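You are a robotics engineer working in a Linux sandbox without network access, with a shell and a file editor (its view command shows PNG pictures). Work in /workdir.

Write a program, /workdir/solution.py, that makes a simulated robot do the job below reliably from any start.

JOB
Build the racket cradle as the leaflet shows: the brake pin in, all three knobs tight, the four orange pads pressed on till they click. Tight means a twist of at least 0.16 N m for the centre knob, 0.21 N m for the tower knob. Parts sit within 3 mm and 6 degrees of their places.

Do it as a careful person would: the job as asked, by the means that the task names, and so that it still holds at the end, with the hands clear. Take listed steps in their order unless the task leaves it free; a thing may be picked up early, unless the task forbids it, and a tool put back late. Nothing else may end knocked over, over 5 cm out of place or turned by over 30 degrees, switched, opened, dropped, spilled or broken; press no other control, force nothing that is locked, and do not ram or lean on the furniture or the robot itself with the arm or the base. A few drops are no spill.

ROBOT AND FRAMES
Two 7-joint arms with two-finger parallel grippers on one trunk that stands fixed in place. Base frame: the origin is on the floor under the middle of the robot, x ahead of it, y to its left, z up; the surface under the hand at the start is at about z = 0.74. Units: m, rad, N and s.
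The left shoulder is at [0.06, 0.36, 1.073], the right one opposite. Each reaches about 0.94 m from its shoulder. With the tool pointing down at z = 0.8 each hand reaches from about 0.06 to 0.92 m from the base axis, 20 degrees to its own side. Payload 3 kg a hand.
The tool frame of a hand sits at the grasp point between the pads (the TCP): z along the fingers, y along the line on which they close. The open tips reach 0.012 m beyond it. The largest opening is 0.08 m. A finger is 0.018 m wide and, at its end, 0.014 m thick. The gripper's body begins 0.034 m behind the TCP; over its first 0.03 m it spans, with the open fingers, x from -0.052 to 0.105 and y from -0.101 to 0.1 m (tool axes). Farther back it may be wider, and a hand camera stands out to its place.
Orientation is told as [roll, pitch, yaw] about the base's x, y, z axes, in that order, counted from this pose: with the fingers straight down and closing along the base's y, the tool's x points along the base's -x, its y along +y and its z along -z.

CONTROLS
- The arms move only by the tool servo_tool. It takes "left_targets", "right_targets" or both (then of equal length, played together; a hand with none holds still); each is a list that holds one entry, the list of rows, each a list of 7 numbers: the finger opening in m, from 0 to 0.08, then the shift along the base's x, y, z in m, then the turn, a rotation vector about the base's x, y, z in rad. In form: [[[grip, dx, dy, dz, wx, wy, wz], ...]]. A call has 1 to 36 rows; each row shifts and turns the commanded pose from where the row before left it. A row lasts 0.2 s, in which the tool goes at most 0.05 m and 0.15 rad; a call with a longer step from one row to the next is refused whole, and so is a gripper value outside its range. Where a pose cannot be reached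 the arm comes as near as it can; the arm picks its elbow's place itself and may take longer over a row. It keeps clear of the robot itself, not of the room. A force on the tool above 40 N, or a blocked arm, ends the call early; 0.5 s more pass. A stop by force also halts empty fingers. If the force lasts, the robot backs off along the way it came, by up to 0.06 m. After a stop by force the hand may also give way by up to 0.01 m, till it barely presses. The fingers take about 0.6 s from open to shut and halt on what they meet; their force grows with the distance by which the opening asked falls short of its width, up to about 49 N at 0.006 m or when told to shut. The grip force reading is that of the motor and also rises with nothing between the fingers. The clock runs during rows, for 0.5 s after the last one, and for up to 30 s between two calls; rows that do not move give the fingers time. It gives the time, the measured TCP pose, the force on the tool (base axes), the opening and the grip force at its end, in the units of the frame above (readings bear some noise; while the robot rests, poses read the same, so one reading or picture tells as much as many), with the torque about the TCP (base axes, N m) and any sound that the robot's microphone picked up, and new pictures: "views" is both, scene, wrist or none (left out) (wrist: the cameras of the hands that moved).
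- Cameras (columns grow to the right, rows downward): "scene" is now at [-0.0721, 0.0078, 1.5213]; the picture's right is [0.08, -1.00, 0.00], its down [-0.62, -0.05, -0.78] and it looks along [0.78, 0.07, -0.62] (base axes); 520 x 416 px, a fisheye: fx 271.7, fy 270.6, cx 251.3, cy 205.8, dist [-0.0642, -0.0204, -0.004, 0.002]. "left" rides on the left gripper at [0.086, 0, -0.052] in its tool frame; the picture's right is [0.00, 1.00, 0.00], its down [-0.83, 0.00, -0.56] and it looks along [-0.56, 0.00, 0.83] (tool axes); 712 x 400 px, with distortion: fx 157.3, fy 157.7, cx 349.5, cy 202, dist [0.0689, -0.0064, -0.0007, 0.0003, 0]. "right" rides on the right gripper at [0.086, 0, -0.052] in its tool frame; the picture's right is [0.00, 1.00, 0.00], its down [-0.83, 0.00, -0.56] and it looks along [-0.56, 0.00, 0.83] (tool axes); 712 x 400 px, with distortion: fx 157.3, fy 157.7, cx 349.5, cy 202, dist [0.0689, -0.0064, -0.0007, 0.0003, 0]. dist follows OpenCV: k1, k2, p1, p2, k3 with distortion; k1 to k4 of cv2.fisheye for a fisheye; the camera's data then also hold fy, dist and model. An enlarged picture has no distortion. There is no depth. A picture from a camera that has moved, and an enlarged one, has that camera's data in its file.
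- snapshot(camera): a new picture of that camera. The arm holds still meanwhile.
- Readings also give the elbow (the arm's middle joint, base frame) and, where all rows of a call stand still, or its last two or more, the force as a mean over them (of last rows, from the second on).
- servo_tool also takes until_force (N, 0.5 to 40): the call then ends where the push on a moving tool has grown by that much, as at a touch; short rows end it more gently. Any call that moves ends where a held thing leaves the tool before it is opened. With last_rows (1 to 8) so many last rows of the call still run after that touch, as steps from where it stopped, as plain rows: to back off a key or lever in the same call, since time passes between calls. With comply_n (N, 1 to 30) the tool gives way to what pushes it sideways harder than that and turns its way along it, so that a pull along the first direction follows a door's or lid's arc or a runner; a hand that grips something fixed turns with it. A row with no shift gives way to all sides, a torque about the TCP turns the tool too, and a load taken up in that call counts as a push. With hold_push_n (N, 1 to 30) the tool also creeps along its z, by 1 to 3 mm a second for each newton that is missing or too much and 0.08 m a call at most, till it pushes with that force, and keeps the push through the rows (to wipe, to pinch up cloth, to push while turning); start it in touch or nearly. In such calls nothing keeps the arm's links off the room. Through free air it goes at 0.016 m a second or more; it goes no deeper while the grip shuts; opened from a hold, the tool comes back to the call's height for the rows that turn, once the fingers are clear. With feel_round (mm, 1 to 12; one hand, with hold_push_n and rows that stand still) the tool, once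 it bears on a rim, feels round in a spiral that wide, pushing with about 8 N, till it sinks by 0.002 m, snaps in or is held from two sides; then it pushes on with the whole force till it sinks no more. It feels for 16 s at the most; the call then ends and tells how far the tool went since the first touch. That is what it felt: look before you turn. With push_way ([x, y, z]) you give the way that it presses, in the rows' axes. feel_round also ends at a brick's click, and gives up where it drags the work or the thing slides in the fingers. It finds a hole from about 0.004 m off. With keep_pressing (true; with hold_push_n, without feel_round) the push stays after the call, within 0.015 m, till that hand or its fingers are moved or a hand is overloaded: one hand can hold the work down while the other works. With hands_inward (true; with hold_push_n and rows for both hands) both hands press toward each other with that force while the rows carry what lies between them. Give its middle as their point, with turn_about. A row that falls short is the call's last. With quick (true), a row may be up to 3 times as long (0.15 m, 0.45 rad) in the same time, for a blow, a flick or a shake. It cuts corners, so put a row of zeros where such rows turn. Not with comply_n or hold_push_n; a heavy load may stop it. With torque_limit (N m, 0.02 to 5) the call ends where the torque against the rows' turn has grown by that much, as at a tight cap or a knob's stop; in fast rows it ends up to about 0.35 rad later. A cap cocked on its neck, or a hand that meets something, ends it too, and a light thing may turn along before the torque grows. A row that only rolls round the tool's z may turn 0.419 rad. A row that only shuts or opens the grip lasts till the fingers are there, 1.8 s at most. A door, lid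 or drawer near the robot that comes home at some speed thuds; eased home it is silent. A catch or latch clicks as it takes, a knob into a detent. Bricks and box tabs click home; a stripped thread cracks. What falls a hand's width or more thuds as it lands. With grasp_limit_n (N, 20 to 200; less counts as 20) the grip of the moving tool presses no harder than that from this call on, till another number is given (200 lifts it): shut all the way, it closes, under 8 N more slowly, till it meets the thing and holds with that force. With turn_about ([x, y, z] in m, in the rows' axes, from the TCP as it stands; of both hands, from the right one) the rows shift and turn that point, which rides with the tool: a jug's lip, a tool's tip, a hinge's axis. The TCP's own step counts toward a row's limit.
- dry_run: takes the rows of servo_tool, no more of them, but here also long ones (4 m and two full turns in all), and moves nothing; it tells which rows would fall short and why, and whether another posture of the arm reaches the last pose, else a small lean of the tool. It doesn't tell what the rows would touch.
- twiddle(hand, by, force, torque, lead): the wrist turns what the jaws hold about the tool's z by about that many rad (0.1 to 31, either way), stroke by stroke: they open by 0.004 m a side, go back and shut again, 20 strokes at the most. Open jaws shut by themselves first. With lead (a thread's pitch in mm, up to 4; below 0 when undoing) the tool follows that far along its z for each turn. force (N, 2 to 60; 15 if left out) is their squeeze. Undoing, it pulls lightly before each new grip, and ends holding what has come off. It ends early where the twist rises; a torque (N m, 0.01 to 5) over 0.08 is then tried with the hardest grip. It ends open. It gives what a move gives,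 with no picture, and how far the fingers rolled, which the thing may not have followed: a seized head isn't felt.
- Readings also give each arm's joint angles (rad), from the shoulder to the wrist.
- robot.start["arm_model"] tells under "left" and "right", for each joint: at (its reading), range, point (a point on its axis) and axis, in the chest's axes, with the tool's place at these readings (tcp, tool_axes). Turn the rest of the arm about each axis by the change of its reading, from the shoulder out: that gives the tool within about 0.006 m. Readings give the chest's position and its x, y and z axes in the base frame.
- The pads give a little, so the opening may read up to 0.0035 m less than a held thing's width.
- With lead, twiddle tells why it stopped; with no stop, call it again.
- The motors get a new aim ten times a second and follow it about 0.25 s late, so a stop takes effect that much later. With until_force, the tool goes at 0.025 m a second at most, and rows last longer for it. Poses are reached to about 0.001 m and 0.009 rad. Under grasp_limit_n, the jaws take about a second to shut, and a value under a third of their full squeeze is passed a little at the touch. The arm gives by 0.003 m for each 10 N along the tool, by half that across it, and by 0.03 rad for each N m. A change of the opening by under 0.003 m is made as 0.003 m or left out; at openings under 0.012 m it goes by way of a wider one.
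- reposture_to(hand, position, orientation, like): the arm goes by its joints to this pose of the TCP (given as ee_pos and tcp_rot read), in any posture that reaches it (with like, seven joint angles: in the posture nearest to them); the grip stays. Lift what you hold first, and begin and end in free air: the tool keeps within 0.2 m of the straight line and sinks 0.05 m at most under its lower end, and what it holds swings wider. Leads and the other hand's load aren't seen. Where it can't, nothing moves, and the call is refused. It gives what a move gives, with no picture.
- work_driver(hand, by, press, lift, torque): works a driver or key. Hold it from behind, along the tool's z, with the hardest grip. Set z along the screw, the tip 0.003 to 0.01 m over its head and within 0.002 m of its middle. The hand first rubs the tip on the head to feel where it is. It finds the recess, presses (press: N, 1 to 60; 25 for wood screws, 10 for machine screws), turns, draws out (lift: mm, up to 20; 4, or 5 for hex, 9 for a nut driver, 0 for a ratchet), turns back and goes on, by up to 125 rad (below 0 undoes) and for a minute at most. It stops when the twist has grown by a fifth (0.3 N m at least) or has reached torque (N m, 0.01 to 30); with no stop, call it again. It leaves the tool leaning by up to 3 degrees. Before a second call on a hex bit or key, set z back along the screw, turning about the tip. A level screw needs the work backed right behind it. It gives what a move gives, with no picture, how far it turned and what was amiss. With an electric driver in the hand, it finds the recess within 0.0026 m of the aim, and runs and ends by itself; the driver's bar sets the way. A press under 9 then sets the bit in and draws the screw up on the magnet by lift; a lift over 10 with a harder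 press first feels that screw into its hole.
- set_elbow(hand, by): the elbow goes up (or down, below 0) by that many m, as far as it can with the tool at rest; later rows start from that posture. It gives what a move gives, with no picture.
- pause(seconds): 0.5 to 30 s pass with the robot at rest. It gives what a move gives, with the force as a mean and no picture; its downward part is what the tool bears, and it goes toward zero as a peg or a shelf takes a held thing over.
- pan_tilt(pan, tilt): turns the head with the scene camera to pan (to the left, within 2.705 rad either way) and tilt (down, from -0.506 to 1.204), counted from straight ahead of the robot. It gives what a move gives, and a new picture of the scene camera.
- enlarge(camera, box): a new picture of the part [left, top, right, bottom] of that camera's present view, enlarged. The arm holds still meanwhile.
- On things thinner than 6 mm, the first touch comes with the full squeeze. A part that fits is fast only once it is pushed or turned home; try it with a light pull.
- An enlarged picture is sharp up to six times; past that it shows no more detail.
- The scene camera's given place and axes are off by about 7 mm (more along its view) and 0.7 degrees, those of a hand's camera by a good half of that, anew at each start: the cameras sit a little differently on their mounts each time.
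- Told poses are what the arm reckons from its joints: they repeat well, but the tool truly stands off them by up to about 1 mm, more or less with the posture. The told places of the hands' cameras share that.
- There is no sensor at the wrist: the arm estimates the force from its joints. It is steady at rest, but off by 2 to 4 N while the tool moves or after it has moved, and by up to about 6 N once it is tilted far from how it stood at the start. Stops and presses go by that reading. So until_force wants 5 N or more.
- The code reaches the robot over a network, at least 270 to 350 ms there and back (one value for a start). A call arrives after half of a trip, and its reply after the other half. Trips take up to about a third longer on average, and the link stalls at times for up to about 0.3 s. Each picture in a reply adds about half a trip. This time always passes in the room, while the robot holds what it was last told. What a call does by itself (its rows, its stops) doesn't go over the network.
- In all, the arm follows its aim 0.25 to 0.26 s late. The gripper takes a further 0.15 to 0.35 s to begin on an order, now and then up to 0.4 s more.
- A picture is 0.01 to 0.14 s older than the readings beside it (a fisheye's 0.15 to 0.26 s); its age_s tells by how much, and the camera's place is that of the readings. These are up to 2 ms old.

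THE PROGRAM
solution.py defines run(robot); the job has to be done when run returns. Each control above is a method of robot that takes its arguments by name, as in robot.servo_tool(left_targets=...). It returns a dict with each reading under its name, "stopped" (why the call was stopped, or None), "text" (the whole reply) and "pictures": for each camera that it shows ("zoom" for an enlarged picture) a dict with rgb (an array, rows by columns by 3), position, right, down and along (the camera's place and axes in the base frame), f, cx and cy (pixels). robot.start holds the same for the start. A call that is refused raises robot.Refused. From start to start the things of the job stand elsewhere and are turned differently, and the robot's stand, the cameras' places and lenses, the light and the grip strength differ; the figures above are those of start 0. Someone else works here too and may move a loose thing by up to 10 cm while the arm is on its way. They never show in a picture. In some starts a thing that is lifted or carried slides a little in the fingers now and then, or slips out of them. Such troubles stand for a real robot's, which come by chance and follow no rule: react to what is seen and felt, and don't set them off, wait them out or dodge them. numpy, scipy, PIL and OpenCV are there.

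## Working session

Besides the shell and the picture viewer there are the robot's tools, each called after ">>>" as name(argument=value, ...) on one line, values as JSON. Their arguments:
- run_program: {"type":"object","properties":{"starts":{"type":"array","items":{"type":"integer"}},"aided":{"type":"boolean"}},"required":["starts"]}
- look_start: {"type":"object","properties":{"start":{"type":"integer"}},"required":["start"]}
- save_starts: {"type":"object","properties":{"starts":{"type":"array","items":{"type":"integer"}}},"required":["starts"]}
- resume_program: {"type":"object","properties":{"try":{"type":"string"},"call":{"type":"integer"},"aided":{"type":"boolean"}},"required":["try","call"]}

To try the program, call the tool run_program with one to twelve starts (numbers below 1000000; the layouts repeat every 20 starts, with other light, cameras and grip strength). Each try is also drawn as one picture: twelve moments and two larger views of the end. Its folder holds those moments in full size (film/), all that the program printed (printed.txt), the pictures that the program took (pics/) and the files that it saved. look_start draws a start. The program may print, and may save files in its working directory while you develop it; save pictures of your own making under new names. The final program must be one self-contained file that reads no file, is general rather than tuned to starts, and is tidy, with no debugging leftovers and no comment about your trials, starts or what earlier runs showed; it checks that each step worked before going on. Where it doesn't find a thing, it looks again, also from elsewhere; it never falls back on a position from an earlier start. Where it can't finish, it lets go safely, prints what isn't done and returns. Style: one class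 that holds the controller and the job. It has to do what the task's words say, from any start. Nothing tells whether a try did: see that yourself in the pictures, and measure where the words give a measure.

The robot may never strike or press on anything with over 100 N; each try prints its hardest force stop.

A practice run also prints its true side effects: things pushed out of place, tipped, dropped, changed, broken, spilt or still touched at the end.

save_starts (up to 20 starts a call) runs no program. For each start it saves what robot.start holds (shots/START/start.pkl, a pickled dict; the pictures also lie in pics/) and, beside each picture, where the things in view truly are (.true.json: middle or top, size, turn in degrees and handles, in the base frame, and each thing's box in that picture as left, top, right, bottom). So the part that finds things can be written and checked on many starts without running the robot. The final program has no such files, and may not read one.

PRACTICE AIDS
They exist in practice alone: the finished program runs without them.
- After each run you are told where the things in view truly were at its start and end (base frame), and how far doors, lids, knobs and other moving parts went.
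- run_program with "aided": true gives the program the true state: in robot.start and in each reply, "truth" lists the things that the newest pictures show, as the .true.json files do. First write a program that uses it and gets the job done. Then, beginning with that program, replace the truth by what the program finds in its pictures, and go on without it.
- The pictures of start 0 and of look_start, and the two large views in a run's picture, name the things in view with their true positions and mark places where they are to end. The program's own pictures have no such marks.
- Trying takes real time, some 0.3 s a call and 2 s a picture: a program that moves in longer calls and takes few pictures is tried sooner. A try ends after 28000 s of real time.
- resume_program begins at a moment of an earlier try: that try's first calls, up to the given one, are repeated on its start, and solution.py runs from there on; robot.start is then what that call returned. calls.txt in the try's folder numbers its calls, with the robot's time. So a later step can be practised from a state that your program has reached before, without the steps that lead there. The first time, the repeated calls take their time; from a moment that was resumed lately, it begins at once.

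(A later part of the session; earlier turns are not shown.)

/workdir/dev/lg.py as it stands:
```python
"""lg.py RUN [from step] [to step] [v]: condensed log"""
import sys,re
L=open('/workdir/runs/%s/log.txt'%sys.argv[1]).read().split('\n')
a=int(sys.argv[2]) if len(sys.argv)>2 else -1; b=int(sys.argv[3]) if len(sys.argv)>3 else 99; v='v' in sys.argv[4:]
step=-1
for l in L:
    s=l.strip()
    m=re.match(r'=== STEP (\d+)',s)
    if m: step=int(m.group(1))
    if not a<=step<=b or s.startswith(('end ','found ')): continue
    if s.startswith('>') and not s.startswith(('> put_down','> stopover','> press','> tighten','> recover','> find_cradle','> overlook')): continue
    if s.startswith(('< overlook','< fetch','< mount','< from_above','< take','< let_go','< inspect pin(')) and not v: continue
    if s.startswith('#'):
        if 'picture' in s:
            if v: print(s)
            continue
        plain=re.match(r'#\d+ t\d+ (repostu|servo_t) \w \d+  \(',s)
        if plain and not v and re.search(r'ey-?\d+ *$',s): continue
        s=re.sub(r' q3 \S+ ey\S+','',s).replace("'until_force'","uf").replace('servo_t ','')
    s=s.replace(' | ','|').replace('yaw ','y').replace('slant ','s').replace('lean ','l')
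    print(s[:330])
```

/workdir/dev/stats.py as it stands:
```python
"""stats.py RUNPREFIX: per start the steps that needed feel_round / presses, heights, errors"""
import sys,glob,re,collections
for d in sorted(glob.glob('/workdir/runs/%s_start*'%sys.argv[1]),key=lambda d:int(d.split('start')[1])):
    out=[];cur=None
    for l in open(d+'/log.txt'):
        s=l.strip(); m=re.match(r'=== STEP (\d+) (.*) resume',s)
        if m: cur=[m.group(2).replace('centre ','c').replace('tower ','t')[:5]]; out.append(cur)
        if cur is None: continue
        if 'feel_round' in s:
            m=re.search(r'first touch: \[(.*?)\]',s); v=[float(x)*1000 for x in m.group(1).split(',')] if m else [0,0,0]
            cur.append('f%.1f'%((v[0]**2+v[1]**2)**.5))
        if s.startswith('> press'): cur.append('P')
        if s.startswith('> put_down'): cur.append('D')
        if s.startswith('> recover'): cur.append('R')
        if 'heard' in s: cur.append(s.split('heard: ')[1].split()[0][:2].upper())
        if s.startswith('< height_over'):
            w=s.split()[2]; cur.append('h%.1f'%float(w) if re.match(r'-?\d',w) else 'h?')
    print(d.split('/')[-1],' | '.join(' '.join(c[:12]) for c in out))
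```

```bash
cd /workdir; cat src/c_edges.py; sed -n 1,140p src/d_finding.py
```

```text
# ------------------------------------------------------------------------------------ edge fitting

def view_of(picture, told, mount):
    """A picture with its camera's told pose, corrected by the error found for the camera's mount."""
    rgb = np.asarray(picture['rgb'])
    tones = cv2.GaussianBlur(np.sqrt(rgb.astype(np.float32) + 4), (0, 0), 0.8)
    grain = float(np.median(norm(tones[::3, 1::3][:, :-1] - tones[::3, ::3][:, :tones[:, 1::3].shape[1] - 1])))
    return Record(rgb=rgb, tones=tones, faint=max(0.1, 2.2 * grain), told=told, pose=told @ mount, screens=[],
                  f=picture['f'], axis=np.array([picture['cx'], picture['cy']]), size=np.array(rgb.shape[1::-1]))


def project(view, points):
    local = (points - view.pose[:3, 3]) @ view.pose[:3, :3]
    return local[..., :2] / np.maximum(local[..., 2:], 5) * view.f + view.axis


def in_picture(view, pixels, border=0):
    return ((pixels >= border) & (pixels < view.size - border)).all(-1)


def sight(view, pixels):
    """The directions in which the pixels look."""
    flat = (np.asarray(pixels, float) - view.axis) / view.f
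    return unit(np.concatenate([flat, np.ones(flat.shape[:-1] + (1,))], -1) @ view.pose[:3, :3].T)


def on_level(view, pixels, z):
    """Where the pixels' lines of sight meet the level plane at height z."""
    way = sight(view, pixels)
    return view.pose[:3, 3] + way * ((z - view.pose[2, 3]) / np.minimum(way[..., 2:], -0.05))


def pixel_size(view, point):
    return norm(point - view.pose[:3, 3]) * (unit(point - view.pose[:3, 3]) @ view.pose[:3, 2]) / view.f


def facing_edges(shape, eye):
    """The edge samples of a shape that show from a point in its own frame."""
    edges = shape.edges
    way = unit(eye - edges[:, :3])
    one, other = (way * edges[:, 6:9]).sum(1), (way * edges[:, 9:12]).sum(1)
    edges = edges[np.where(edges[:, 12] > 0, one * other < 0, np.maximum(one, other) > 0.1)]
    return edges[~hidden(shape.solids, edges[:, :3], eye)]


def visible_edges(view, thing, screens=()):
    """The edge samples of a thing that show in the view, in the thing's own frame."""
    eye = view.pose[:3, 3]
    edges = facing_edges(thing.shape, apply(inverse(thing.pose), eye))
    edges = edges[in_picture(view, project(view, apply(thing.pose, edges[:, :3])), 4)]
    for screen in (*view.screens, *screens):
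        to_thing, to_screen = centre(thing) - eye, centre(screen) - eye
        spread = thing.shape.radius / norm(to_thing) + screen.shape.radius / norm(to_screen)
        if screen is not thing and len(edges) and norm(unit(to_thing) - unit(to_screen)) < 1.3 * spread:
            back = inverse(screen.pose)
            edges = edges[~hidden(screen.shape.solids, apply(back @ thing.pose, edges[:, :3]), apply(back, eye))]
    return edges


def sample(image, pixels):
    return cv2.remap(image, pixels.astype(np.float32), None, cv2.INTER_LINEAR, borderMode=cv2.BORDER_REPLICATE)


def projected_edges(view, pose, edges):
    """Edge samples as points in the room and as pixels, with the picture's directions along and across them."""
    points = apply(pose, edges[:, :3])
    pixels = project(view, points)
    along = unit(project(view, points + 0.1 * edges[:, 3:6] @ pose[:3, :3].T) - pixels)
    return points, pixels, along, along[:, ::-1] * (-1, 1)


def match_edges(view, pose, edges, reach):
    """Looks across each edge sample for the picture's edge, up to reach pixels away."""
    points, pixels, along, across = projected_edges(view, pose, edges)
    steps = np.arange(-reach - 1, reach + 1.01, 0.5)
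    lines = pixels[:, None] + steps[:, None] * across[:, None]
    rows = [sample(view.tones, lines + side * along[:, None]) for side in (-1.5, 0, 1.5)]
    mean = sum(rows) / 3
    slope = norm(mean[:, 2:] - mean[:, :-2])
    peak = (slope[:, 1:-1] > slope[:, :-2]) & (slope[:, 1:-1] >= slope[:, 2:])
    strength = np.maximum(slope[:, 1:-1] - norm(rows[2] - rows[0])[:, 2:-2] * 0.6, 0) * peak
    steps = steps[2:-2]
    best = (np.minimum(strength, 1.2) * np.exp(-(steps / reach) ** 2)).argmax(1)
    before, at, after = (slope[np.arange(len(best)), best + i] for i in range(3))
    miss = steps[best] + np.clip(0.25 * (before - after) / np.minimum(before - 2 * at + after, -1e-6), -0.5, 0.5)
    weight = np.clip(strength[np.arange(len(best)), best] / view.faint - 0.5, 0, 2) / 2
    return Record(points=points, pixels=pixels, across=across, miss=miss, weight=weight)


def edge_support(view, thing, screens=(), slack=1.2):
    """How many of a thing's edge samples the picture bears out, and how many should show."""
    edges = visible_edges(view, thing, screens)
    if len(edges) < 8:
        return 0.0, max(len(edges), 1)
    match = match_edges(view, thing.pose, edges, round(2 * slack))
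    return float((np.minimum(2 * match.weight, 1) * np.exp(-(match.miss / slack) ** 2 / 2)).sum()), len(edges)


def pull(view, match, about, reach):
    """Weighted equations that move a thing's edges onto those of the picture: a shift and a turn about a point."""
    axes = view.pose[:3, :3]
    depth = (match.points - view.pose[:3, 3]) @ axes[:, 2]
    flat = (match.pixels - view.axis) / view.f
    slope = np.c_[match.across, -(match.across * flat).sum(1)] @ axes.T * (view.f / depth)[:, None]
    weight = match.weight / (1 + (match.miss / max(0.5, reach / 3)) ** 2)
    weight = np.sqrt(weight * 60 / (60 + weight.sum())) / max(0.4, reach / 4)
    return np.c_[slope, cross(match.points - about, slope)] * weight[:, None], match.miss * weight


def refine(views, thing, doubt, reaches, screens=(), axes=np.eye(3), pivot=None):
    """Fits a thing's pose to the edges in the views.

    doubt holds how far the present pose may be off: three shifts and three turns about the pivot, along the given axes.
    """
    prior = np.kron(np.eye(2), axes.T) / np.array(doubt, float)[:, None]
    moved = np.zeros(6)
    for index, reach in enumerate(reaches):
        if index % 3 == 0:
            samples = [(view, visible_edges(view, thing, screens)) for view in views]
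        about = centre(thing) if pivot is None else pivot
        parts = [pull(view, match_edges(view, thing.pose, edges, reach), about, reach)
                 for view, edges in samples if len(edges)]
        step = np.linalg.lstsq(np.vstack([prior] + [a for a, _ in parts]),
                               np.concatenate([-prior @ moved] + [b for _, b in parts]), rcond=None)[0]
        thing.pose = shifted(turned(thing.pose, step[3:], about), step[:3])
        moved += step


def slide(view, thing, span, screens=()):
    """Shifts a thing on the level, by up to span mm, to where its edges meet most of the picture's."""
    edges = visible_edges(view, thing, screens)
    if len(edges) < 8:
        return
    points, _, _, across = projected_edges(view, thing.pose, edges[::len(edges) // 250 + 1])
    ticks = np.linspace(-span, span, 25)
    shifts = np.stack(np.meshgrid(ticks, ticks, 0), -1).reshape(-1, 3)
    gap = np.clip(span / 16 / pixel_size(view, centre(thing)), 1, 12)
    soft, pixels = cv2.GaussianBlur(view.tones, (0, 0), 0.6 * gap), project(view, points + shifts[:, None])
    steps = [norm(sample(soft, pixels + gap * way) - sample(soft, pixels - gap * way))
             for way in (across, across[:, ::-1] * (-1, 1))]
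    thing.pose = shifted(thing.pose, shifts[np.sqrt(np.clip(steps[0] - 0.7 * steps[1], 0, 1.5)).sum(1).argmax()])


def reaches_for(view, thing, doubt):
    """Search widths in pixels that narrow down from a doubt in mm."""
    widest = np.clip(doubt / pixel_size(view, centre(thing)), 3, 24)
    return [int(round(reach)) for reach in np.geomspace(widest, 2, 6)]


def sighting(view, thing, things):
    """The picture's edges that belong to a thing, found while the camera's pose is still uncertain; or None."""
    seen, others = copied(thing), [other for other in things if other is not thing]
    slide(view, seen, 16, others)
    refine([view], seen, [3, 3, 4, 0.02, 0.02, 0.05], reaches_for(view, seen, 2.5), others)
    edges = visible_edges(view, seen, others)
    if len(edges) < 40 or edge_support(view, seen, others)[0] < 0.55 * len(edges):
        return None
    match = match_edges(view, seen.pose, edges, 2)
    return Record(view=view, thing=thing, spots=edges[:, :3], across=match.across, weight=match.weight,
                  found=match.pixels + match.miss[:, None] * match.across)


def fit_mount(sightings, things, mount):
    """Fits the camera's place on its hand, and the level places of the things, to sightings from all round."""
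    doubt = np.r_[[5] * 3, [0.006] * 3, [30, 30, 0.05, 1e-3, 1e-3, 1] * len(things)]
    moved = np.r_[mount[:3, 3], rotvec(mount[:3, :3]), np.zeros(6 * len(things))]
    for reach in (60, 30, 15, 8, 5, 4, 4):
        rows, misses = [np.diag(1 / doubt)], [-moved / doubt]
        for seen in sightings:
            view, first = seen.view, 6 + 6 * [thing is seen.thing for thing in things].index(True)
            view.pose = view.told @ mount
            seen.points = apply(seen.thing.pose, seen.spots)
            seen.pixels = project(view, seen.points)
            seen.miss = ((seen.found - seen.pixels) * seen.across).sum(1)
            slopes, miss = pull(view, seen, centre(seen.thing), reach)
            row = np.zeros((len(miss), len(doubt)))
            row[:, first:first + 6] = slopes
            row[:, :6] = -pull(view, seen, view.pose[:3, 3], reach)[0] @ np.kron(np.eye(2), view.pose[:3, :3])
            rows.append(row * max(1, reach / 4))
            misses.append(miss * max(1, reach / 4))
        step = np.linalg.lstsq(np.vstack(rows), np.concatenate(misses), rcond=None)[0]
        moved += step
        mount = mount @ frame(step[:3], rot(*step[3:6]))
        for thing, part in zip(things, step[6:].reshape(-1, 6)):
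            thing.pose = shifted(turned(thing.pose, part[3:], centre(thing)), part[:3])
    return mount


# ---------------------------------------------------------------------------------- finding things

TABLE_TINT = np.array([0.13, 0.27])
TABLE_WIDTH = 1330.0
FAR = 1100.0


def within(view, bounds):
    """Tells which pixels look at the part of the table between two corners."""
    grid = np.stack(np.meshgrid(np.arange(0, view.size[0], 4), np.arange(0, view.size[1], 4)), -1)
    ground = on_level(view, grid, TABLE + 10)[..., :2]
    mask = ((ground > bounds[0]) & (ground < bounds[1])).all(-1).astype(np.uint8)
    return cv2.resize(mask, tuple(view.size), interpolation=cv2.INTER_NEAREST) > 0


def tints(rgb):
    """log(red / green) and log(green / blue) of each pixel, and its lightness."""
    level = np.log(cv2.GaussianBlur(rgb.astype(np.float32), (0, 0), 1.0) + 6)
    return level[..., :2] - level[..., 1:], level[..., 1]


def bare_table(view, bounds, things):
    """Tells which pixels look at the table within the bounds, well clear of all known things."""
    bare = within(view, bounds).astype(np.uint8)
    for thing in (*view.screens, *things):
        outline(view, thing, bare, 0)
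    return cv2.erode(bare, np.ones((11, 11))) > 0


def table_tint(view, bounds, things):
    """The tint of the bare table in this camera, against which all colours are told."""
    usable = bare_table(view, bounds + [[20], [-20]], things) & (view.rgb.max(2) < 248) & (view.rgb[..., 1] > 90)
    values = tints(view.rgb)[0][usable][::5]
    tint = np.percentile(values, 40, axis=0) if len(values) > 100 else TABLE_TINT
    for width in (0.1, 0.07, 0.05, 0.04):
        near = values[norm(values - tint) < width]
        tint = np.median(near, 0) if len(near) > 30 else tint
    return tint


def without_holes(mask):
    outlines, family = cv2.findContours(mask.astype(np.uint8), cv2.RETR_CCOMP, cv2.CHAIN_APPROX_SIMPLE)
    holes = [hole for hole, parent in zip(outlines, family[0, :, 3] if outlines else [])
             if parent >= 0 and cv2.contourArea(hole) < 0.4 * cv2.contourArea(outlines[parent])]
    return cv2.drawContours(mask.astype(np.uint8), holes, -1, 1, -1) > 0


def colour_masks(view, tint):
    values, light = tints(view.rgb)
    red, yellow = values[..., 0] - tint[0], values[..., 1] - tint[1]
    light = light - np.percentile(light[::4, ::4], 80)
    blown = view.rgb[..., 1] > 248
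    glare = blown & (view.rgb[..., 2] < 238)
    plain = (red + yellow < -0.11) & (yellow < -0.06) & (yellow > -0.4) & (red > -0.22) & ~glare
    green = (red < -0.17 - 0.2 * np.maximum(yellow - 0.4, 0)) & (yellow > -0.13)
    black = plain & (light < -0.2) | (light < -1.5) & (np.abs(red) < 0.17) & (np.abs(yellow) < 0.33)
    return {'green': green,
            'blue': (yellow < -0.36) & (red < 0),
            'yellow': (yellow > 0.22) & (red < 0.1 + 0.05 * yellow) & ~green,
            'orange': (red > 0.27) & (red + yellow > 0.68) & (red < 0.45 + 0.4 * yellow) & (light > -2),
            'red': without_holes((red > 0.5) & (red > 0.45 + 0.4 * yellow)),
            'wood': (red > 0.11) & (red < 0.36) & (yellow > 0.05) & (yellow < 0.55),
            'room': (red > -0.17) & (red < 0.075) & (np.abs(yellow) < 0.085) | glare,
            'black': without_holes(black), 'white': without_holes(plain & (light > -0.8)),
            'grey': plain & ~blown, 'metal': plain, 'paper': plain & ~blown & (light > -0.8),
            'vague': plain | (light < -1.2)}


def outline(view, thing, canvas, value, colour=None, origin=(0, 0), scale=1.0):
    """Paints the thing's solids, or those of one colour, as the view shows them."""
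    for solid in thing.shape.solids:
        if colour in (None, solid.colour):
            corners = apply(thing.pose, solid.corners)
            if ((corners - view.pose[:3, 3]) @ view.pose[:3, 2]).max() > 5:
                pixels = np.clip((project(view, corners) - origin) * scale, -4000, 4000)
                cv2.fillConvexPoly(canvas, cv2.convexHull((pixels * 8).astype(np.int32)), value, cv2.LINE_8, 3)
    return canvas


def plan_view(view, corners, cell):
    """A camera at the view's place that looks straight down on the table between two corners."""
    plan = Record(pose=frame(view.pose[:3, 3], np.diag([1.0, -1, -1])), f=(view.pose[2, 3] - TABLE) / cell, axis=0)
    pixels = project(plan, np.c_[corners, [TABLE, TABLE]])
    plan.axis, plan.size = -pixels.min(0), np.ptp(pixels, axis=0).astype(int)
    plan.source = project(view, on_level(plan, np.dstack(np.meshgrid(*map(np.arange, plan.size))), TABLE))
    return plan


def floor_at(point, things):
    """The height of the table, tray or base plate under a point."""
    height = TABLE
    for thing in things:
        if thing.kind in ('base', *TRAYS):
            plate = thing.shape.solids[0].corners.max(0)
            if (np.abs(apply(inverse(thing.pose), point)[:2]) < plate[:2]).all():
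                height = max(height, thing.pose[2, 3] + plate[2])
    return height


def resting(shape, axes, spot, things):
    """The pose in which a shape with these axes rests with its middle over the spot."""
    place = np.r_[spot[:2], 0] - axes @ shape.middle
    place[2] = floor_at(np.r_[spot[:2], TABLE], things) - (shape.corners @ axes[2]).min()
    return frame(place, axes)


def grounded(thing, things):
    """The thing's pose, put exactly on its floor if it is nearly there."""
    gap = min(corner[2] - floor_at(corner, things) for corner in apply(thing.pose, thing.shape.corners))
    return shifted(thing.pose, -gap * UP * (abs(gap) < 2.5))


def resting_on_sight(view, shape, axes, pixel, things):
    pose = resting(shape, axes, on_level(view, pixel, TABLE + 20), things)
    for _ in range(2):
        pose = resting(shape, axes, on_level(view, pixel, apply(pose, shape.middle)[2]), things)
    return pose


def rest_axes(shape, step):
    for index, (rest, period) in enumerate(shape.rests):
        for yaw in np.arange(0, max(period, 1e-3) - 1e-6, step):
            yield index, rot(0, 0, yaw) @ rest


def outline_guesses(view, kind, patch, evidence, things):
    """Slides the outline of every resting pose over a patch of pixels, and rates the best overlap of each."""
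    shape = SHAPES[kind]
    colours = sorted({solid.colour for solid in shape.solids}, key=lambda colour: colour != shape.colour)
    ground = on_level(view, patch, TABLE)
    spot = np.median(ground, 0)
    cell = min(shape.radius / 22, 1.2 if kind == 'pin' else 5)
    room = 1.5 * shape.radius * np.array([[-1], [1]])
    plan = plan_view(view, np.percentile(ground[:, :2], (1, 99), axis=0) + room, cell)
    window = np.dstack([cv2.remap(evidence(colour), plan.source.astype(np.float32), None, cv2.INTER_LINEAR)
                        for colour in colours])
    guesses = []
    for rest, axes in rest_axes(shape, 0.175 if kind == 'pin' else np.clip(9 / shape.radius, 0.06, 0.26)):
        thing = thing_of(kind, resting_on_sight(plan, shape, axes, project(plan, spot), things))
        pixels = project(plan, apply(thing.pose, shape.corners))
```

```bash
cd /workdir; python dev/lg.py 029_start20 2 3 | cut -c1-260 | head -70
```

```text
=== STEP 2 pin resume at call 85 cpu 23
> stopover pin(370.2 -218.9 759.9|y-16.7 l92.9) s0.67 fn
< stopover plan[left c0.95 take(356.2 -265.8 765.2|y-106.7 s0.0) w18 o32 early0.0 seat(333.9 -94.3 749.0|y90.0 l90.0)] cpu 1.3
> put_down pin(370.2 -218.9 759.9|y-16.7 l92.9) s0.67 plan[left c0.95 take(356.2 -265.8 765.2|y-106.7 s0.0) w18 o32 early0.0 seat(333.9 -94.3 749.0|y90.0 l90.0)]
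#95 t193 l 10 {uf: 7.0} (356.4 -266.9 774.7|y-106.7 s0.2) w31.8 F[1, -2, 1] Tz-0.02
#96 t195 l 4 {uf: 7.0} (356.6 -266.8 765.4|y-106.7 s0.2) w31.8 F[0, 0, 0] Tz-0.08
#97 t197 l 1 {'grasp_limit_n': 200} (356.6 -266.9 765.6|y-106.7 s0.1) w16.0 F[0, 0, 0] Tz-0.06
TRUE pin (362, -247, 757) y-17 t91
< measure_grasp  (371.2 -220.6 758.7|y-16.4 l91.4) in tool [48.52  0.68  6.95] [-71.   69.9 -69.7]
< gauge_grasp  bias [-0.5   0.01  0.45] in tool [49.02  0.66  6.51]
#99 t200 l 5 {uf: 14} (356.7 -267.0 780.3|y-106.7 s0.1) w16.0 F[0, 0, 0] Tz0.02
TRUE pin (362, -96, 778) y90 t90
< measure_grasp  (335.1 -95.1 772.6|y88.7 l80.5) in tool [48.28 -0.2  12.5 ] [-64.3  62.2 -73. ]
#104 t208 l 5 {uf: 7.0} (383.6 -93.2 763.1|y1.3 s8.0) w16.0 F[1, -3, 0] Tz-0.01
#105 t210 l 7 {uf: 6} (383.2 -93.1 758.3|y0.7 s8.0) w16.0 F[1, -2, 1] Tz-0.04 stopped in row 6 (left hand): TOUCH
< rearrange  cpu 1.7
TRUE pin (358, -92, 748) y93 t82
#114 t228 l 9 {uf: 7.0} (377.5 -91.7 765.3|y-177.1 s11.8) w32.0 F[1, -1, 1] Tz0.06
#115 t230 l 5 {uf: 7.0} (376.7 -91.7 755.1|y-177.3 s11.2) w32.0 F[1, -2, 1] Tz-0.07
#116 t232 l 1 {'grasp_limit_n': 200} (376.9 -91.7 754.9|y-177.3 s11.1) w16.5 F[0, -2, 1] Tz-0.09
TRUE pin (358, -93, 748) y93 t83
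< measure_grasp  (325.8 -95.2 746.2|y92.7 l87.0) in tool [-48.58   1.13  18.43] [-59.  -58.6  75.8]
< gauge_grasp  bias [-2.36  0.05  1.39] in tool [-46.22   1.08  17.04]
#118 t234 l 5 {uf: 14} (377.0 -91.5 769.7|y-177.3 s11.1) w16.5 F[-1, -2, -1] Tz-0.05
TRUE pin (374, 142, 871) y164 t4
< track True base(436.4 150.7 740.0|y160.3 l0.0) s0.79
TRUE pin (384, 170, 853) y164 t4
< measure_grasp  (389.2 182.3 825.2|y160.0 l16.9) in tool [-41.19   1.09  30.66] [-46.  -45.7  81.7]
#125 t246 l 3 {uf: 7.0} (382.5 165.2 857.0|y-109.2 s58.9) w16.5 F[2, -2, 4] Tz0.21
#126 t248 l 21 {uf: 7.0} (382.2 164.4 848.4|y-109.2 s58.8) w16.5 F[0, -2, 7] Tz0.10 stopped in row 7 (left hand): TOUCH
#127 t268 l 2 {'hold_push_n': 8, 'feel_round': 4, 'push_way': [0, 0, -1]} (382.0 158.2 815.6|y-109.1 s57.7) w16.5 F[-1, -2, 6] Tz0.02 stopped in row 2 (left hand): it sank and bears again, or is held from two sides the left tool went since the first touch: [-0
< insert pin(384.7 161.4 764.4|y160.5 l1.2) s0.60
TRUE pin (357, 94, 768) y149 t180; ring (436, 152, 784) y-76 t0; bar (437, 152, 839) y-33 t0
< track True base(436.8 151.8 740.0|y160.4 l0.0) s0.79
< track True base(436.1 151.2 740.0|y160.1 l0.0) s0.79
< track True base(436.3 151.7 740.0|y160.1 l0.0) s0.79
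< height_over  pin(384.7 162.6 764.4|y160.3 l1.2) s0.60
> find_cradle left
< track True base(436.8 151.6 740.0|y160.4 l0.0) s0.79
< track False bar(437.2 151.2 789.1|y160.8 l0.1) s0.83
< track True base(436.6 152.2 740.0|y160.5 l0.0) s0.79
< track True base(436.0 151.3 740.0|y160.1 l0.0) s0.79
< track True base(436.4 151.7 740.0|y160.2 l0.0) s0.79
< height_over  pin(384.7 162.6 764.4|y160.3 l1.2) s0.60
! RuntimeError the pin is not on its seat
> recover
> overlook [384.7, 163.2, 792.9] [-70, 0, 340] [pin]
> stopover pin(357.6 93.4 797.0|y-13.2 l180.0) s0.70 fn
< stopover plan[right c2.48 take(357.6 93.4 773.8|y46.8 s22.9) w8 o22 early0.0 seat(386.2 -8.0 763.9|y-111.2 l105.5)] cpu 3.3
> put_down pin(357.6 93.4 797.0|y-13.2 l180.0) s0.70 plan[right c2.48 take(357.6 93.4 773.8|y46.8 s22.9) w8 o22 early0.0 seat(386.2 -8.0 763.9|y-111.2 l105.5)]
#155 t320 r 9 {uf: 7.0} (357.3 95.0 783.4|y46.8 s22.6) w21.7 F[-2, 0, 0] Tz0.06
#156 t322 r 4 {uf: 7.0} (357.6 95.4 774.4|y46.6 s23.1) w21.7 F[-1, 0, 0] Tz0.22
#157 t323 r 1 {'grasp_limit_n': 200} (357.5 95.4 774.2|y46.7 s23.0) w8.0 F[-1, 0, 0] Tz0.22
TRUE pin (357, 94, 769) y148 t179
< measure_grasp  (356.9 95.4 797.4|y-14.1 l179.5) in tool [ -8.67   0.33 -21.51] [-143.4  -84.3   29.7]
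< gauge_grasp  bias [ 0.32 -0.   -0.22] in tool [ -8.98   0.34 -21.29]
#159 t325 r 5 {uf: 14} (357.6 96.2 789.6|y46.7 s23.1) w8.0 F[-1, 0, 0] Tz-0.09
TRUE pin (362, 5, 787) y63 t106
< measure_grasp  (386.0 -7.7 796.0|y-109.1 l108.6) in tool [ -7.06   0.42 -21.73] [-145.1  -84.5   25.5]
#164 t335 r 5 {uf: 7.0} (366.8 2.0 764.5|y-29.9 s54.4) w8.0 F[-1, -2, 0] Tz-0.18
#165 t336 r 5 {uf: 6} (367.5 2.6 759.0|y-29.8 s54.3) w8.0 F[1, -2, -2] Tz-0.01
< rearrange  cpu 3.7
TRUE pin (367, 1, 748) y58 t82
< notice  cpu 1.0
#176 t360 l 10 {uf: 7.0} (353.0 9.3 763.9|y-29.6 s0.2) w31.5 F[0, -1, 0] Tz-0.07
#177 t362 l 5 {uf: 7.0} (352.1 10.7 752.8|y-30.1 s0.2) w31.5 F[0, -2, 0] Tz-0.06
#178 t364 l 1 {'grasp_limit_n': 200} (352.1 10.6 752.9|y-30.1 s0.2) w16.3 F[0, -2, 0] Tz-0.07
TRUE pin (368, 2, 748) y58 t82
< measure_grasp  (394.3 -13.7 742.5|y-120.8 l80.8) in tool [-48.71   0.08  10.33] [-66.5 -59.9  77.7]
< gauge_grasp  bias [-1.06  0.01  0.57] in tool [-47.65   0.07   9.76]Exception ignored on flushing sys.stdout:
BrokenPipeError: [Errno 32] Broken pipe
```

```bash
cd /workdir; python dev/stats.py 029 | cut -c1-420; grep -h "feel_round" runs/029_start*/log.txt runs/027_start*/log.txt | sed -e 's/.*(\(left\|right\) hand): //' | cut -c1-170 | sort | uniq -c | sort -rn | head -40
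```

```text
029_start20 ring h0.4 | bar h0.1 | pin D f6.1 h? h? R D f1.4 f1.1 f1.1 f4.9 R | cknob h7.4 h-0.8 | block h-2.8 | block h-0.3 | arm h-0.2 | arm h0.1 | suppo h1.5 | suppo h1.6 | tknob h6.2 h0.3 | tknob h6.5 h-0.1 | pad h1.9 P SN h0.4 | pad h1.4 P SN h0.1 | pad f4.5 TH h? h? R h1.3 P SN h0.7 | pad D h1.3 P SN h0.0
029_start21 ring h0.4 | bar h-0.1 | pin h-0.4 | cknob h7.7 h-0.5 | block h-1.0 | block h-0.5 | arm f1.5 h-0.6 | arm h-0.0 | suppo f1.4 h1.5 | suppo h0.7 | tknob f1.5 h6.3 h0.1 | tknob h6.5 h-0.2 | pad f1.0 h1.5 P SN h0.4 | pad f4.4 h1.8 P h1.7 P SN h0.5 | pad h1.7 P h2.0 P SN h0.8 | pad h1.8 P SN h0.5
029_start22 ring h0.9 | bar h0.1 | pin h0.5 | cknob f0.3 h7.4 h-1.4 | block h-2.4 | block f1.9 h-0.4 | arm f0.7 h-0.7 | arm h-0.3 | suppo h1.7 | suppo h1.4 | tknob h6.2 h-0.1 | tknob f1.0 h6.2 h-0.9 | pad h1.3 P SN h0.1 | pad h2.1 P SN h0.6 | pad f4.1 h1.2 P SN h0.4 | pad f2.4 h1.7 P SN h0.2
029_start23 ring h0.3 | bar h-0.2 | pin h-0.4 | cknob h7.1 h-1.1 | block f1.2 h-1.0 | block h-0.9 | arm h-0.9 | arm f1.1 h-0.5 | suppo f5.1 h1.2 | suppo R R R R R R R R R
029_start24 ring h0.5 | bar h-0.3 | pin f2.8 h-0.0 | cknob R R h7.4 h-1.0 | block h-2.3 | block h-1.1 | arm h-1.4 | arm f2.5 h0.1 | suppo f0.3 h1.8 | suppo h2.1 | tknob h6.7 h0.8 | tknob h? h? R R R R R R R R R
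029_start25 ring h0.1 | bar R h-0.5 | pin h0.2 | cknob f2.2 h6.3 h-1.7 | block h-4.0 | block h-0.5 | arm h-3.0 | arm f4.9 h-0.6 | suppo h0.8 | suppo h0.9 | tknob R h6.4 h-0.9 | tknob h6.3 h-1.1 | pad h0.7 P SN h-0.2 | pad h1.0 P SN h-0.1 | pad f3.7 f3.3 h? h2.3 P SN h1.1 | pad h1.0 P SN h-0.2
029_start26 ring h0.4 | bar h0.1 | pin h-0.5 | cknob h7.5 h0.2 | block h-3.8 | block h-0.5 | arm h-2.6 | arm f3.1 h-0.8 | suppo h0.4 | suppo f3.3 h0.7 | tknob h6.2 h0.1 | tknob h6.5 h0.7 | pad f5.1 h0.9 P SN h-0.3 | pad f1.8 h1.7 P SN h-0.1 | pad f3.9 h1.3 P SN h-0.4 | pad h1.2 P SN h-0.2
029_start33 ring D D R h0.9 | bar h-0.6 | pin h0.2 | cknob h7.0 h0.2 | block f0.0 h-4.0 | block h0.3 | arm h-2.2 | arm f2.9 h-1.2 | suppo h0.1 | suppo f3.2 h1.0 | tknob h5.9 h-1.3 | tknob h7.3 h0.6 | pad f2.2 h1.1 P SN h-0.1 | pad h2.0 P SN h1.1 | pad h2.2 P SN h0.7 | pad h3.1 P SN h-1.1
029_start35 ring R R R R R R R R R
029_start37 ring D h0.0 | bar h-1.3 | pin D h-0.7 | cknob h6.2 h-1.5 | block h-3.2 | block h-0.6 | arm h-2.3 | arm f4.0 h-0.2 | suppo f3.0 h10.1 P h10.2 P h0.4 | suppo h1.4 | tknob h5.8 h-0.6 | tknob h5.8 h-1.1 | pad f0.8 h1.4 P SN h0.3 | pad h2.1 P SN h1.1 | pad f3.4 f4.8 h? h1.7 P SN h0.8 | pad D h1.6 P SN h-0.3
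      1 it sank and bears again, or is held from two sides the right tool went since the first touch: [0.0028, 0.0, -0.0334]
      1 it sank and bears again, or is held from two sides the right tool went since the first touch: [0.002, 0.0039, -0.0139]
      1 it sank and bears again, or is held from two sides the right tool went since the first touch: [0.0015, 0.0029, -0.0147]
      1 it sank and bears again, or is held from two sides the right tool went since the first touch: [0.0014, -0.0026, -0.0164]
      1 it sank and bears again, or is held from two sides the right tool went since the first touch: [0.0014, -0.0009, -0.0333]
      1 it sank and bears again, or is held from two sides the right tool went since the first touch: [0.0011, 0.001, -0.009]
      1 it sank and bears again, or is held from two sides the right tool went since the first touch: [0.001, 0.0003, -0.0084]
      1 it sank and bears again, or is held from two sides the right tool went since the first touch: [0.0004, 0.0041, -0.0139]
      1 it sank and bears again, or is held from two sides the right tool went since the first touch: [0.0003, 0.0007, -0.0093]
      1 it sank and bears again, or is held from two sides the right tool went since the first touch: [0.0003, -0.0001, -0.01]
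      1 it sank and bears again, or is held from two sides the right tool went since the first touch: [-0.0005, -0.0006, 0.0006]
      1 it sank and bears again, or is held from two sides the right tool went since the first touch: [-0.0003, 0.0037, -0.0131]
      1 it sank and bears again, or is held from two sides the left tool went since the first touch: [0.0045, 0.0018, -0.0146]
      1 it sank and bears again, or is held from two sides the left tool went since the first touch: [0.0031, -0.0024, -0.0143]
      1 it sank and bears again, or is held from two sides the left tool went since the first touch: [0.0027, 0.0019, -0.0118]
      1 it sank and bears again, or is held from two sides the left tool went since the first touch: [0.0025, -0.0021, -0.0087]
      1 it sank and bears again, or is held from two sides the left tool went since the first touch: [0.0025, -0.0008, -0.0244]
      1 it sank and bears again, or is held from two sides the left tool went since the first touch: [0.0024, 0.0007, -0.024]
      1 it sank and bears again, or is held from two sides the left tool went since the first touch: [0.0022, -0.001, -0.015] | heard: snap
      1 it sank and bears again, or is held from two sides the left tool went since the first touch: [0.0019, 0.0029, -0.0081]
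      1 it sank and bears again, or is held from two sides the left tool went since the first touch: [0.0015, -0.0016, -0.0105]
      1 it sank and bears again, or is held from two sides the left tool went since the first touch: [0.0015, -0.0007, -0.0382]
      1 it sank and bears again, or is held from two sides the left tool went since the first touch: [0.0015, -0.0003, -0.0097] | hardest press of base, trunk or arm so far: 33 N
      1 it sank and bears again, or is held from two sides the left tool went since the first touch: [0.0014, -0.0001, -0.0122]
      1 it sank and bears again, or is held from two sides the left tool went since the first touch: [0.0011, 0.0028, -0.0112]
      1 it sank and bears again, or is held from two sides the left tool went since the first touch: [0.0011, 0.0002, -0.0089]
      1 it sank and bears again, or is held from two sides the left tool went since the first touch: [0.0011, -0.0017, -0.0137]
      1 it sank and bears again, or is held from two sides the left tool went since the first touch: [0.001, 0.0, 0.0]
      1 it sank and bears again, or is held from two sides the left tool went since the first touch: [0.001, -0.0016, -0.0135]
      1 it sank and bears again, or is held from two sides the left tool went since the first touch: [0.0009, -0.0003, -0.0736]
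      1 it sank and bears again, or is held from two sides the left tool went since the first touch: [0.0008, 0.0009, -0.0129]
      1 it sank and bears again, or is held from two sides the left tool went since the first touch: [0.0008, 0.0003, -0.0224]
      1 it sank and bears again, or is held from two sides the left tool went since the first touch: [0.0007, 0.0048, -0.0127]
      1 it sank and bears again, or is held from two sides the left tool went since the first touch: [0.0007, 0.0013, -0.0382]
      1 it sank and bears again, or is held from two sides the left tool went since the first touch: [0.0006, -0.0031, -0.029]
      1 it sank and bears again, or is held from two sides the left tool went since the first touch: [0.0006, -0.003, -0.0024]
      1 it sank and bears again, or is held from two sides the left tool went since the first touch: [0.0005, 0.0006, -0.0287]
      1 it sank and bears again, or is held from two sides the left tool went since the first touch: [0.0004, 0.0039, -0.0092]
      1 it sank and bears again, or is held from two sides the left tool went since the first touch: [0.0001, -0.0025, -0.0245]
      1 it sank and bears again, or is held from two sides the left tool went since the first touch: [0.0001, -0.0003, -0.0169]
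```

```bash
cd /workdir; sed -n 140,353p src/d_finding.py
```

```text
        pixels = project(plan, apply(thing.pose, shape.corners))
        corner = pixels.min(0)
        label = np.zeros(np.minimum(np.ptp(pixels, axis=0) + 2, plan.size).astype(int)[::-1], np.uint8)
        for index, colour in enumerate(colours, 1):
            outline(plan, thing, label, index, colour, corner)
        stamp = np.dstack([label == index + 1 for index in range(len(colours))]).astype(np.float32)
        _, overlap, _, at = cv2.minMaxLoc(cv2.matchTemplate(window, stamp, cv2.TM_CCORR))
        if overlap > 0.12 * (label == 1).sum():
            thing.pose = resting_on_sight(plan, shape, axes, project(plan, centre(thing)) + at - corner, things)
            thing.rest, thing.score = rest, overlap
            guesses.append(thing)
    return guesses


def agreement(view, thing, things):
    """The share of a thing's edges that the picture bears out; a part that hardly shows gets little."""
    found, expected = edge_support(view, thing, things, max(1.2, 0.3 / pixel_size(view, centre(thing))))
    if thing.kind not in FIXTURES and not thing.carrier:
        expected = max(expected, 0.6 * len(facing_edges(thing.shape, apply(inverse(thing.pose), view.pose[:3, 3]))))
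    return found / (expected + 6)


def colour_share(view, thing, things):
    area = outline(view, thing, np.zeros(view.size[::-1] // 2, np.uint8), 1, thing.shape.colour, scale=0.5)
    for other in (*view.screens, *things):
        if other is not thing and other.kind not in FIXTURES and centre(other)[2] > centre(thing)[2]:
            outline(view, other, area, 0, scale=0.5)
    filled = view.masks[thing.shape.colour][::2, ::2][:area.shape[0], :area.shape[1]][area > 0]
    return filled.sum() / (len(filled) + 1)


def clash(thing, things):
    """The share of a loose part's surface that lies well inside other things."""
    points = apply(thing.pose, thing.shape.skin[::3])
    buried = np.zeros(len(points), bool)
    for other in things if thing.kind in PARTS and not thing.carrier else []:
        near = norm(centre(other) - centre(thing)) < other.shape.radius + thing.shape.radius
        if near and other is not thing and other.kind not in TRAYS:
            buried |= inside(other.shape.solids, apply(inverse(other.pose), points), -2.5)
    return buried.mean()


def rate(views, thing, things):
    """Rates a pose by its edges, by the colour within its outline and by the room that it has."""
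    thing.score = np.mean([agreement(view, thing, things) * min(1.0, 0.25 + colour_share(view, thing, things))
                           for view in views]) * (1 - min(0.6, 2 * clash(thing, things)))
    return thing.score


def shown_share(view, thing, things):
    facing = facing_edges(thing.shape, apply(inverse(thing.pose), view.pose[:3, 3]))
    return len(visible_edges(view, thing, things)) / (len(facing) + 1)


def settle(views, thing, things, doubt=3.0):
    """Fits a thing as it rests and, if it is loose, as leaning too; keeps the clearly better fit."""
    reaches = reaches_for(views[0], thing, doubt)
    height, tilt = (0.01, 1e-4) if thing.kind in FIXTURES else (0.1 if len(views) == 1 else 0.6, 0.002)
    refine(views, thing, [2 * doubt, 2 * doubt, height, tilt, tilt, 0.3], reaches, things)
    if rate(views, thing, things) > 0.2 and thing.kind not in FIXTURES:
        free, others = copied(thing), [other for other in things if other is not thing]
        refine(views, free, [5, 5, 4, 0.25, 0.25, 0.3], reaches, others)
        sunk = TABLE - apply(free.pose, free.shape.corners)[:, 2].min()
        if rate(views, free, others) > thing.score + 0.04 and sunk < 3:
            thing.pose, thing.score = free.pose, free.score
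    return thing.score


def hole_contrast(view, thing, z):
    """How much darker the middle of a round part's end face at height z is than the face around it."""
    outward = thing.pose[:3, 2] * np.sign(z - thing.shape.middle[2])
    if unit(view.pose[:3, 3] - apply(thing.pose, (0, 0, z))) @ outward < 0.12:
        return None
    spots = [project(view, apply(thing.pose, np.c_[circle(radius, count=12), np.full(12, z)])) for radius in (1.8, 7)]
    inner, outer = (sample(view.tones[..., 0], spot[None]) for spot in spots)
    return 1 - np.median(inner) / np.median(outer)


def find_hole_end(views, pad):
    """Turns a pad's pose end for end if the views show its hole at the top, or none at the bottom."""
    doubts = [side * (contrast - 0.08) for view in views for side, z in ((-1, 0), (1, 2 * pad.shape.middle[2]))
              if (contrast := hole_contrast(view, pad, z)) is not None]
    if sum(doubts) > 0:
        pad.pose = pad.pose @ turned(np.eye(4), (HALF_TURN, 0, 0), pad.shape.middle)


def best_fit(view, guesses, things):
    """Of the guesses with the best outlines, refines those whose edges agree most and returns the best."""
    for thing in guesses:
        thing.score *= 1 - min(0.5, clash(thing, things))
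    guesses = sorted(guesses, key=lambda thing: -thing.score)
    first = {thing.rest: thing for thing in guesses[::-1] if thing.score > 0.6 * guesses[0].score}
    guesses = [thing for thing in guesses[:24] if thing.score > 0.8 * guesses[0].score]
    rough = {}
    for thing in guesses:
        found, expected = edge_support(view, thing, things, max(1.5, 1.0 / pixel_size(view, centre(thing))))
        rough[id(thing)] = found / (expected + 6) + 0.5 * thing.score / guesses[0].score
    finalists = {id(thing): thing for thing in (*sorted(guesses, key=lambda t: -rough[id(t)])[:4], *first.values())}
    doubt = np.clip(0.08 * guesses[0].shape.radius, 3, 10)
    return max(finalists.values(), key=lambda thing: settle([view], thing, things, doubt))


def detect(view, kind, things, bounds, least=0.42):
    """Finds the things of a kind that the view shows within the bounds, apart from those already known."""
    shape, found = SHAPES[kind], []
    taken = np.zeros(view.size[::-1], np.uint8)
    for thing in (*view.screens, *things):
        if thing.kind == 'base' and shape.colour != 'green':
            outline(view, thing, outline(view, thing, taken, 1, 'yellow'), 1, 'metal')
        elif thing.kind not in TRAYS:
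            outline(view, thing, taken, 1)
    allowed = within(view, bounds)
    spent = ~allowed

    def evidence(colour):
        against = -1.0 * view.masks['room'] if kind in FIXTURES else np.where(view.masks['vague'], -0.25, -1.0)
        weight = (0.5, -0.1) if colour == 'metal' else (np.where(patch | (colour != shape.colour), 1.0, 0.4), against)
        return np.where(covered, 0, np.where(view.masks[colour] & allowed, *weight)).astype(np.float32)

    for _ in range(2 * shape.count + 4):
        covered = cv2.dilate(taken, np.ones((3, 3))) > 0
        mask = (view.masks[shape.colour] & ~covered & ~spent).astype(np.uint8)
        mask = cv2.morphologyEx(cv2.morphologyEx(mask, cv2.MORPH_OPEN, np.ones((3, 3))), cv2.MORPH_CLOSE, np.ones((5, 5)))
        count, labels, stats, middles = cv2.connectedComponentsWithStats(mask)
        ground = on_level(view, middles[1:], TABLE + 15) if count > 1 else []
        sizes = [area * pixel_size(view, spot) ** 2 * (sight(view, middle) @ view.pose[:3, 2]) / shape.area
                 for area, spot, middle in zip(stats[1:, 4], ground, middles[1:])]
        fitting = [index for index, size in enumerate(sizes, 1) if 0.15 < size < 7 and stats[index, 4] > 20]
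        if not fitting or len(found) > shape.count:
            break
        index = min(fitting, key=lambda i: abs(np.log(sizes[i - 1])))
        patch = labels == index
        guesses = outline_guesses(view, kind, np.argwhere(patch)[::3, ::-1], evidence, things)
        best = best_fit(view, guesses, [*things, *found]) if guesses else None
        if best and best.score > least:
            found.append(best)
            taken |= cv2.dilate(outline(view, best, np.zeros_like(taken), 1), np.ones((3, 3)))
        if not best or best.score <= least or sizes[index - 1] < 1.3:
            spent |= patch
    return sorted(found, key=lambda thing: -thing.score)


def detect_on(shelf, view, kind, things):
    """Finds the things of a kind that have come to rest on a mounted bar or arm, by taking its top for the table."""
    def sunk(thing, by):
        return copied(thing, pose=shifted(thing.pose, -by * UP))

    rise = apply(shelf.pose, shelf.shape.solids[0].corners)[:, 2].max() - TABLE
    lowered = copied(sunk(view, rise), screens=[sunk(screen, rise) for screen in view.screens])
    above = [sunk(thing, rise) for thing in things if thing.kind in PARTS and thing.pose[2, 3] > shelf.pose[2, 3] + 5]
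    corners, top = apply(shelf.pose, shelf.shape.corners)[:, :2], widened(height_map([shelf]), 4)
    found = detect(lowered, kind, above, np.array([corners.min(0) - 30, corners.max(0) + 30]), 0.5)
    return [sunk(thing, -rise) for thing in found if under(top, centre(thing)[None])[0] > TABLE]


def fit_held(view, part, tool, things):
    """The pose in which a held part appears, or None; it may have slid downward or swung about the line between the pads."""
    line, pivot = tool[:3, 1], tool[:3, 3]
    down, due = downward(line), len(visible_edges(view, part))
    trials = [(0.04 * bool(sink) + 0.07 * bool(turn), sink, turn)
              for sink in (0, 3, 6, 10, 15, -3, -6) for turn in (0, 1e-3, 0.12, -0.12, 0.27, -0.27)]
    best, best_score = None, 0.3
    for handicap, sink, turn in sorted(trials):
        trial = copied(part, pose=shifted(turned(part.pose, turn * line, pivot), sink * down))
        doubt = [2, 0.02 if part.kind in SOFT else 0.5, 2, 0.003, 0.1 if turn else 0.003, 0.006]
        refine([view], trial, doubt, reaches_for(view, trial, 2.2 if handicap else 1.5), things, tool[:3, :3], pivot)
        found, expected = edge_support(view, trial, things, max(1.2, 0.3 / pixel_size(view, centre(trial))))
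        score = found / (max(expected, 0.9 * due) + 6) - handicap
        if score > best_score:
            best, best_score = trial.pose, score
        if best_score > 0.62:
            break
    return best


def find_leaflet(view, things, bounds):
    """Finds the leaflet by its foot: the straight near edge of a patch of paper with print on it."""
    free = bare_table(view, bounds, things)
    paper = view.masks['paper'] & free
    marks = (cv2.morphologyEx(tints(view.rgb)[1], cv2.MORPH_BLACKHAT, np.ones((9, 9))) > 0.08) & free
    marks &= cv2.dilate(paper.astype(np.uint8), np.ones((5, 5))) > 0
    printed = cv2.morphologyEx(marks.astype(np.uint8), cv2.MORPH_CLOSE, np.ones((35, 35)))
    mask = cv2.erode(printed, np.ones((9, 9))) | (paper & cv2.dilate(printed, np.ones((41, 41))))
    mask = cv2.morphologyEx(cv2.morphologyEx(mask, cv2.MORPH_OPEN, np.ones((5, 5))), cv2.MORPH_CLOSE, np.ones((9, 9)))
    found = []
    for patch in cv2.findContours(mask, cv2.RETR_EXTERNAL, cv2.CHAIN_APPROX_NONE)[0]:
        ground = on_level(view, patch[:, 0], TABLE)
        turns = [ground @ rot(0, 0, yaw) for yaw in np.arange(-40, 41) / 80]
        feet = [points[points[:, 0] < points[:, 0].min() + 12] for points in turns]
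        best = int(np.argmax([np.exp((foot[:, 0].min() - foot[:, 0]) / 12).sum() for foot in feet]))
        axes, foot = rot(0, 0, (best - 40) / 80), feet[best]
        found.append(thing_of('leaflet', frame(axes @ (foot.min(0) + foot.max(0)) / 2, axes)))
        found[-1].score = 1 - abs(np.ptp(foot[:, 1]) / np.ptp(SHAPES['leaflet'].corners[:, 1]) - 1)
    return sorted([thing for thing in found if thing.score > 0.5], key=lambda thing: -thing.score)


def table_bounds(views, base):
    """The table's near right and far left corner, from the place and the length of its front edge."""
    xs, ys = np.arange(centre(base)[0] - 50, 100, -3.0), centre(base)[1] + np.arange(-1000, 1001, 10.0)
    cells = np.stack(np.meshgrid(xs, ys, TABLE, indexing='ij'), -1)[:, :, 0]
    drop = np.zeros((len(xs) - 8, len(ys)))
    for view in views:
        pixels = project(view, cells)
        light = np.log(sample(view.tones[..., 1], pixels))
        drop = np.maximum(drop, (light[:-8] - light[8:]) * in_picture(view, pixels[8:]))
    strength = np.percentile(drop[:, 50:140], 30, axis=1)
    rows = np.flatnonzero(strength >= 0.7 * strength.max())
    row = int(np.median(rows[rows < rows[0] + 10]))
    edge = cv2.morphologyEx((drop[row] > 0.3 * strength[row]).astype(np.uint8), cv2.MORPH_CLOSE, np.ones((25, 1)))
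    gaps = np.r_[0, np.flatnonzero(edge == 0), len(ys) - 1]
    right, left = ys[gaps[gaps < 100].max()] + 5, ys[gaps[gaps > 100].min()] - 5
    return np.array([(xs[row + 4], right), (FAR, np.clip(right + TABLE_WIDTH, left - 30, left + 120))])
```

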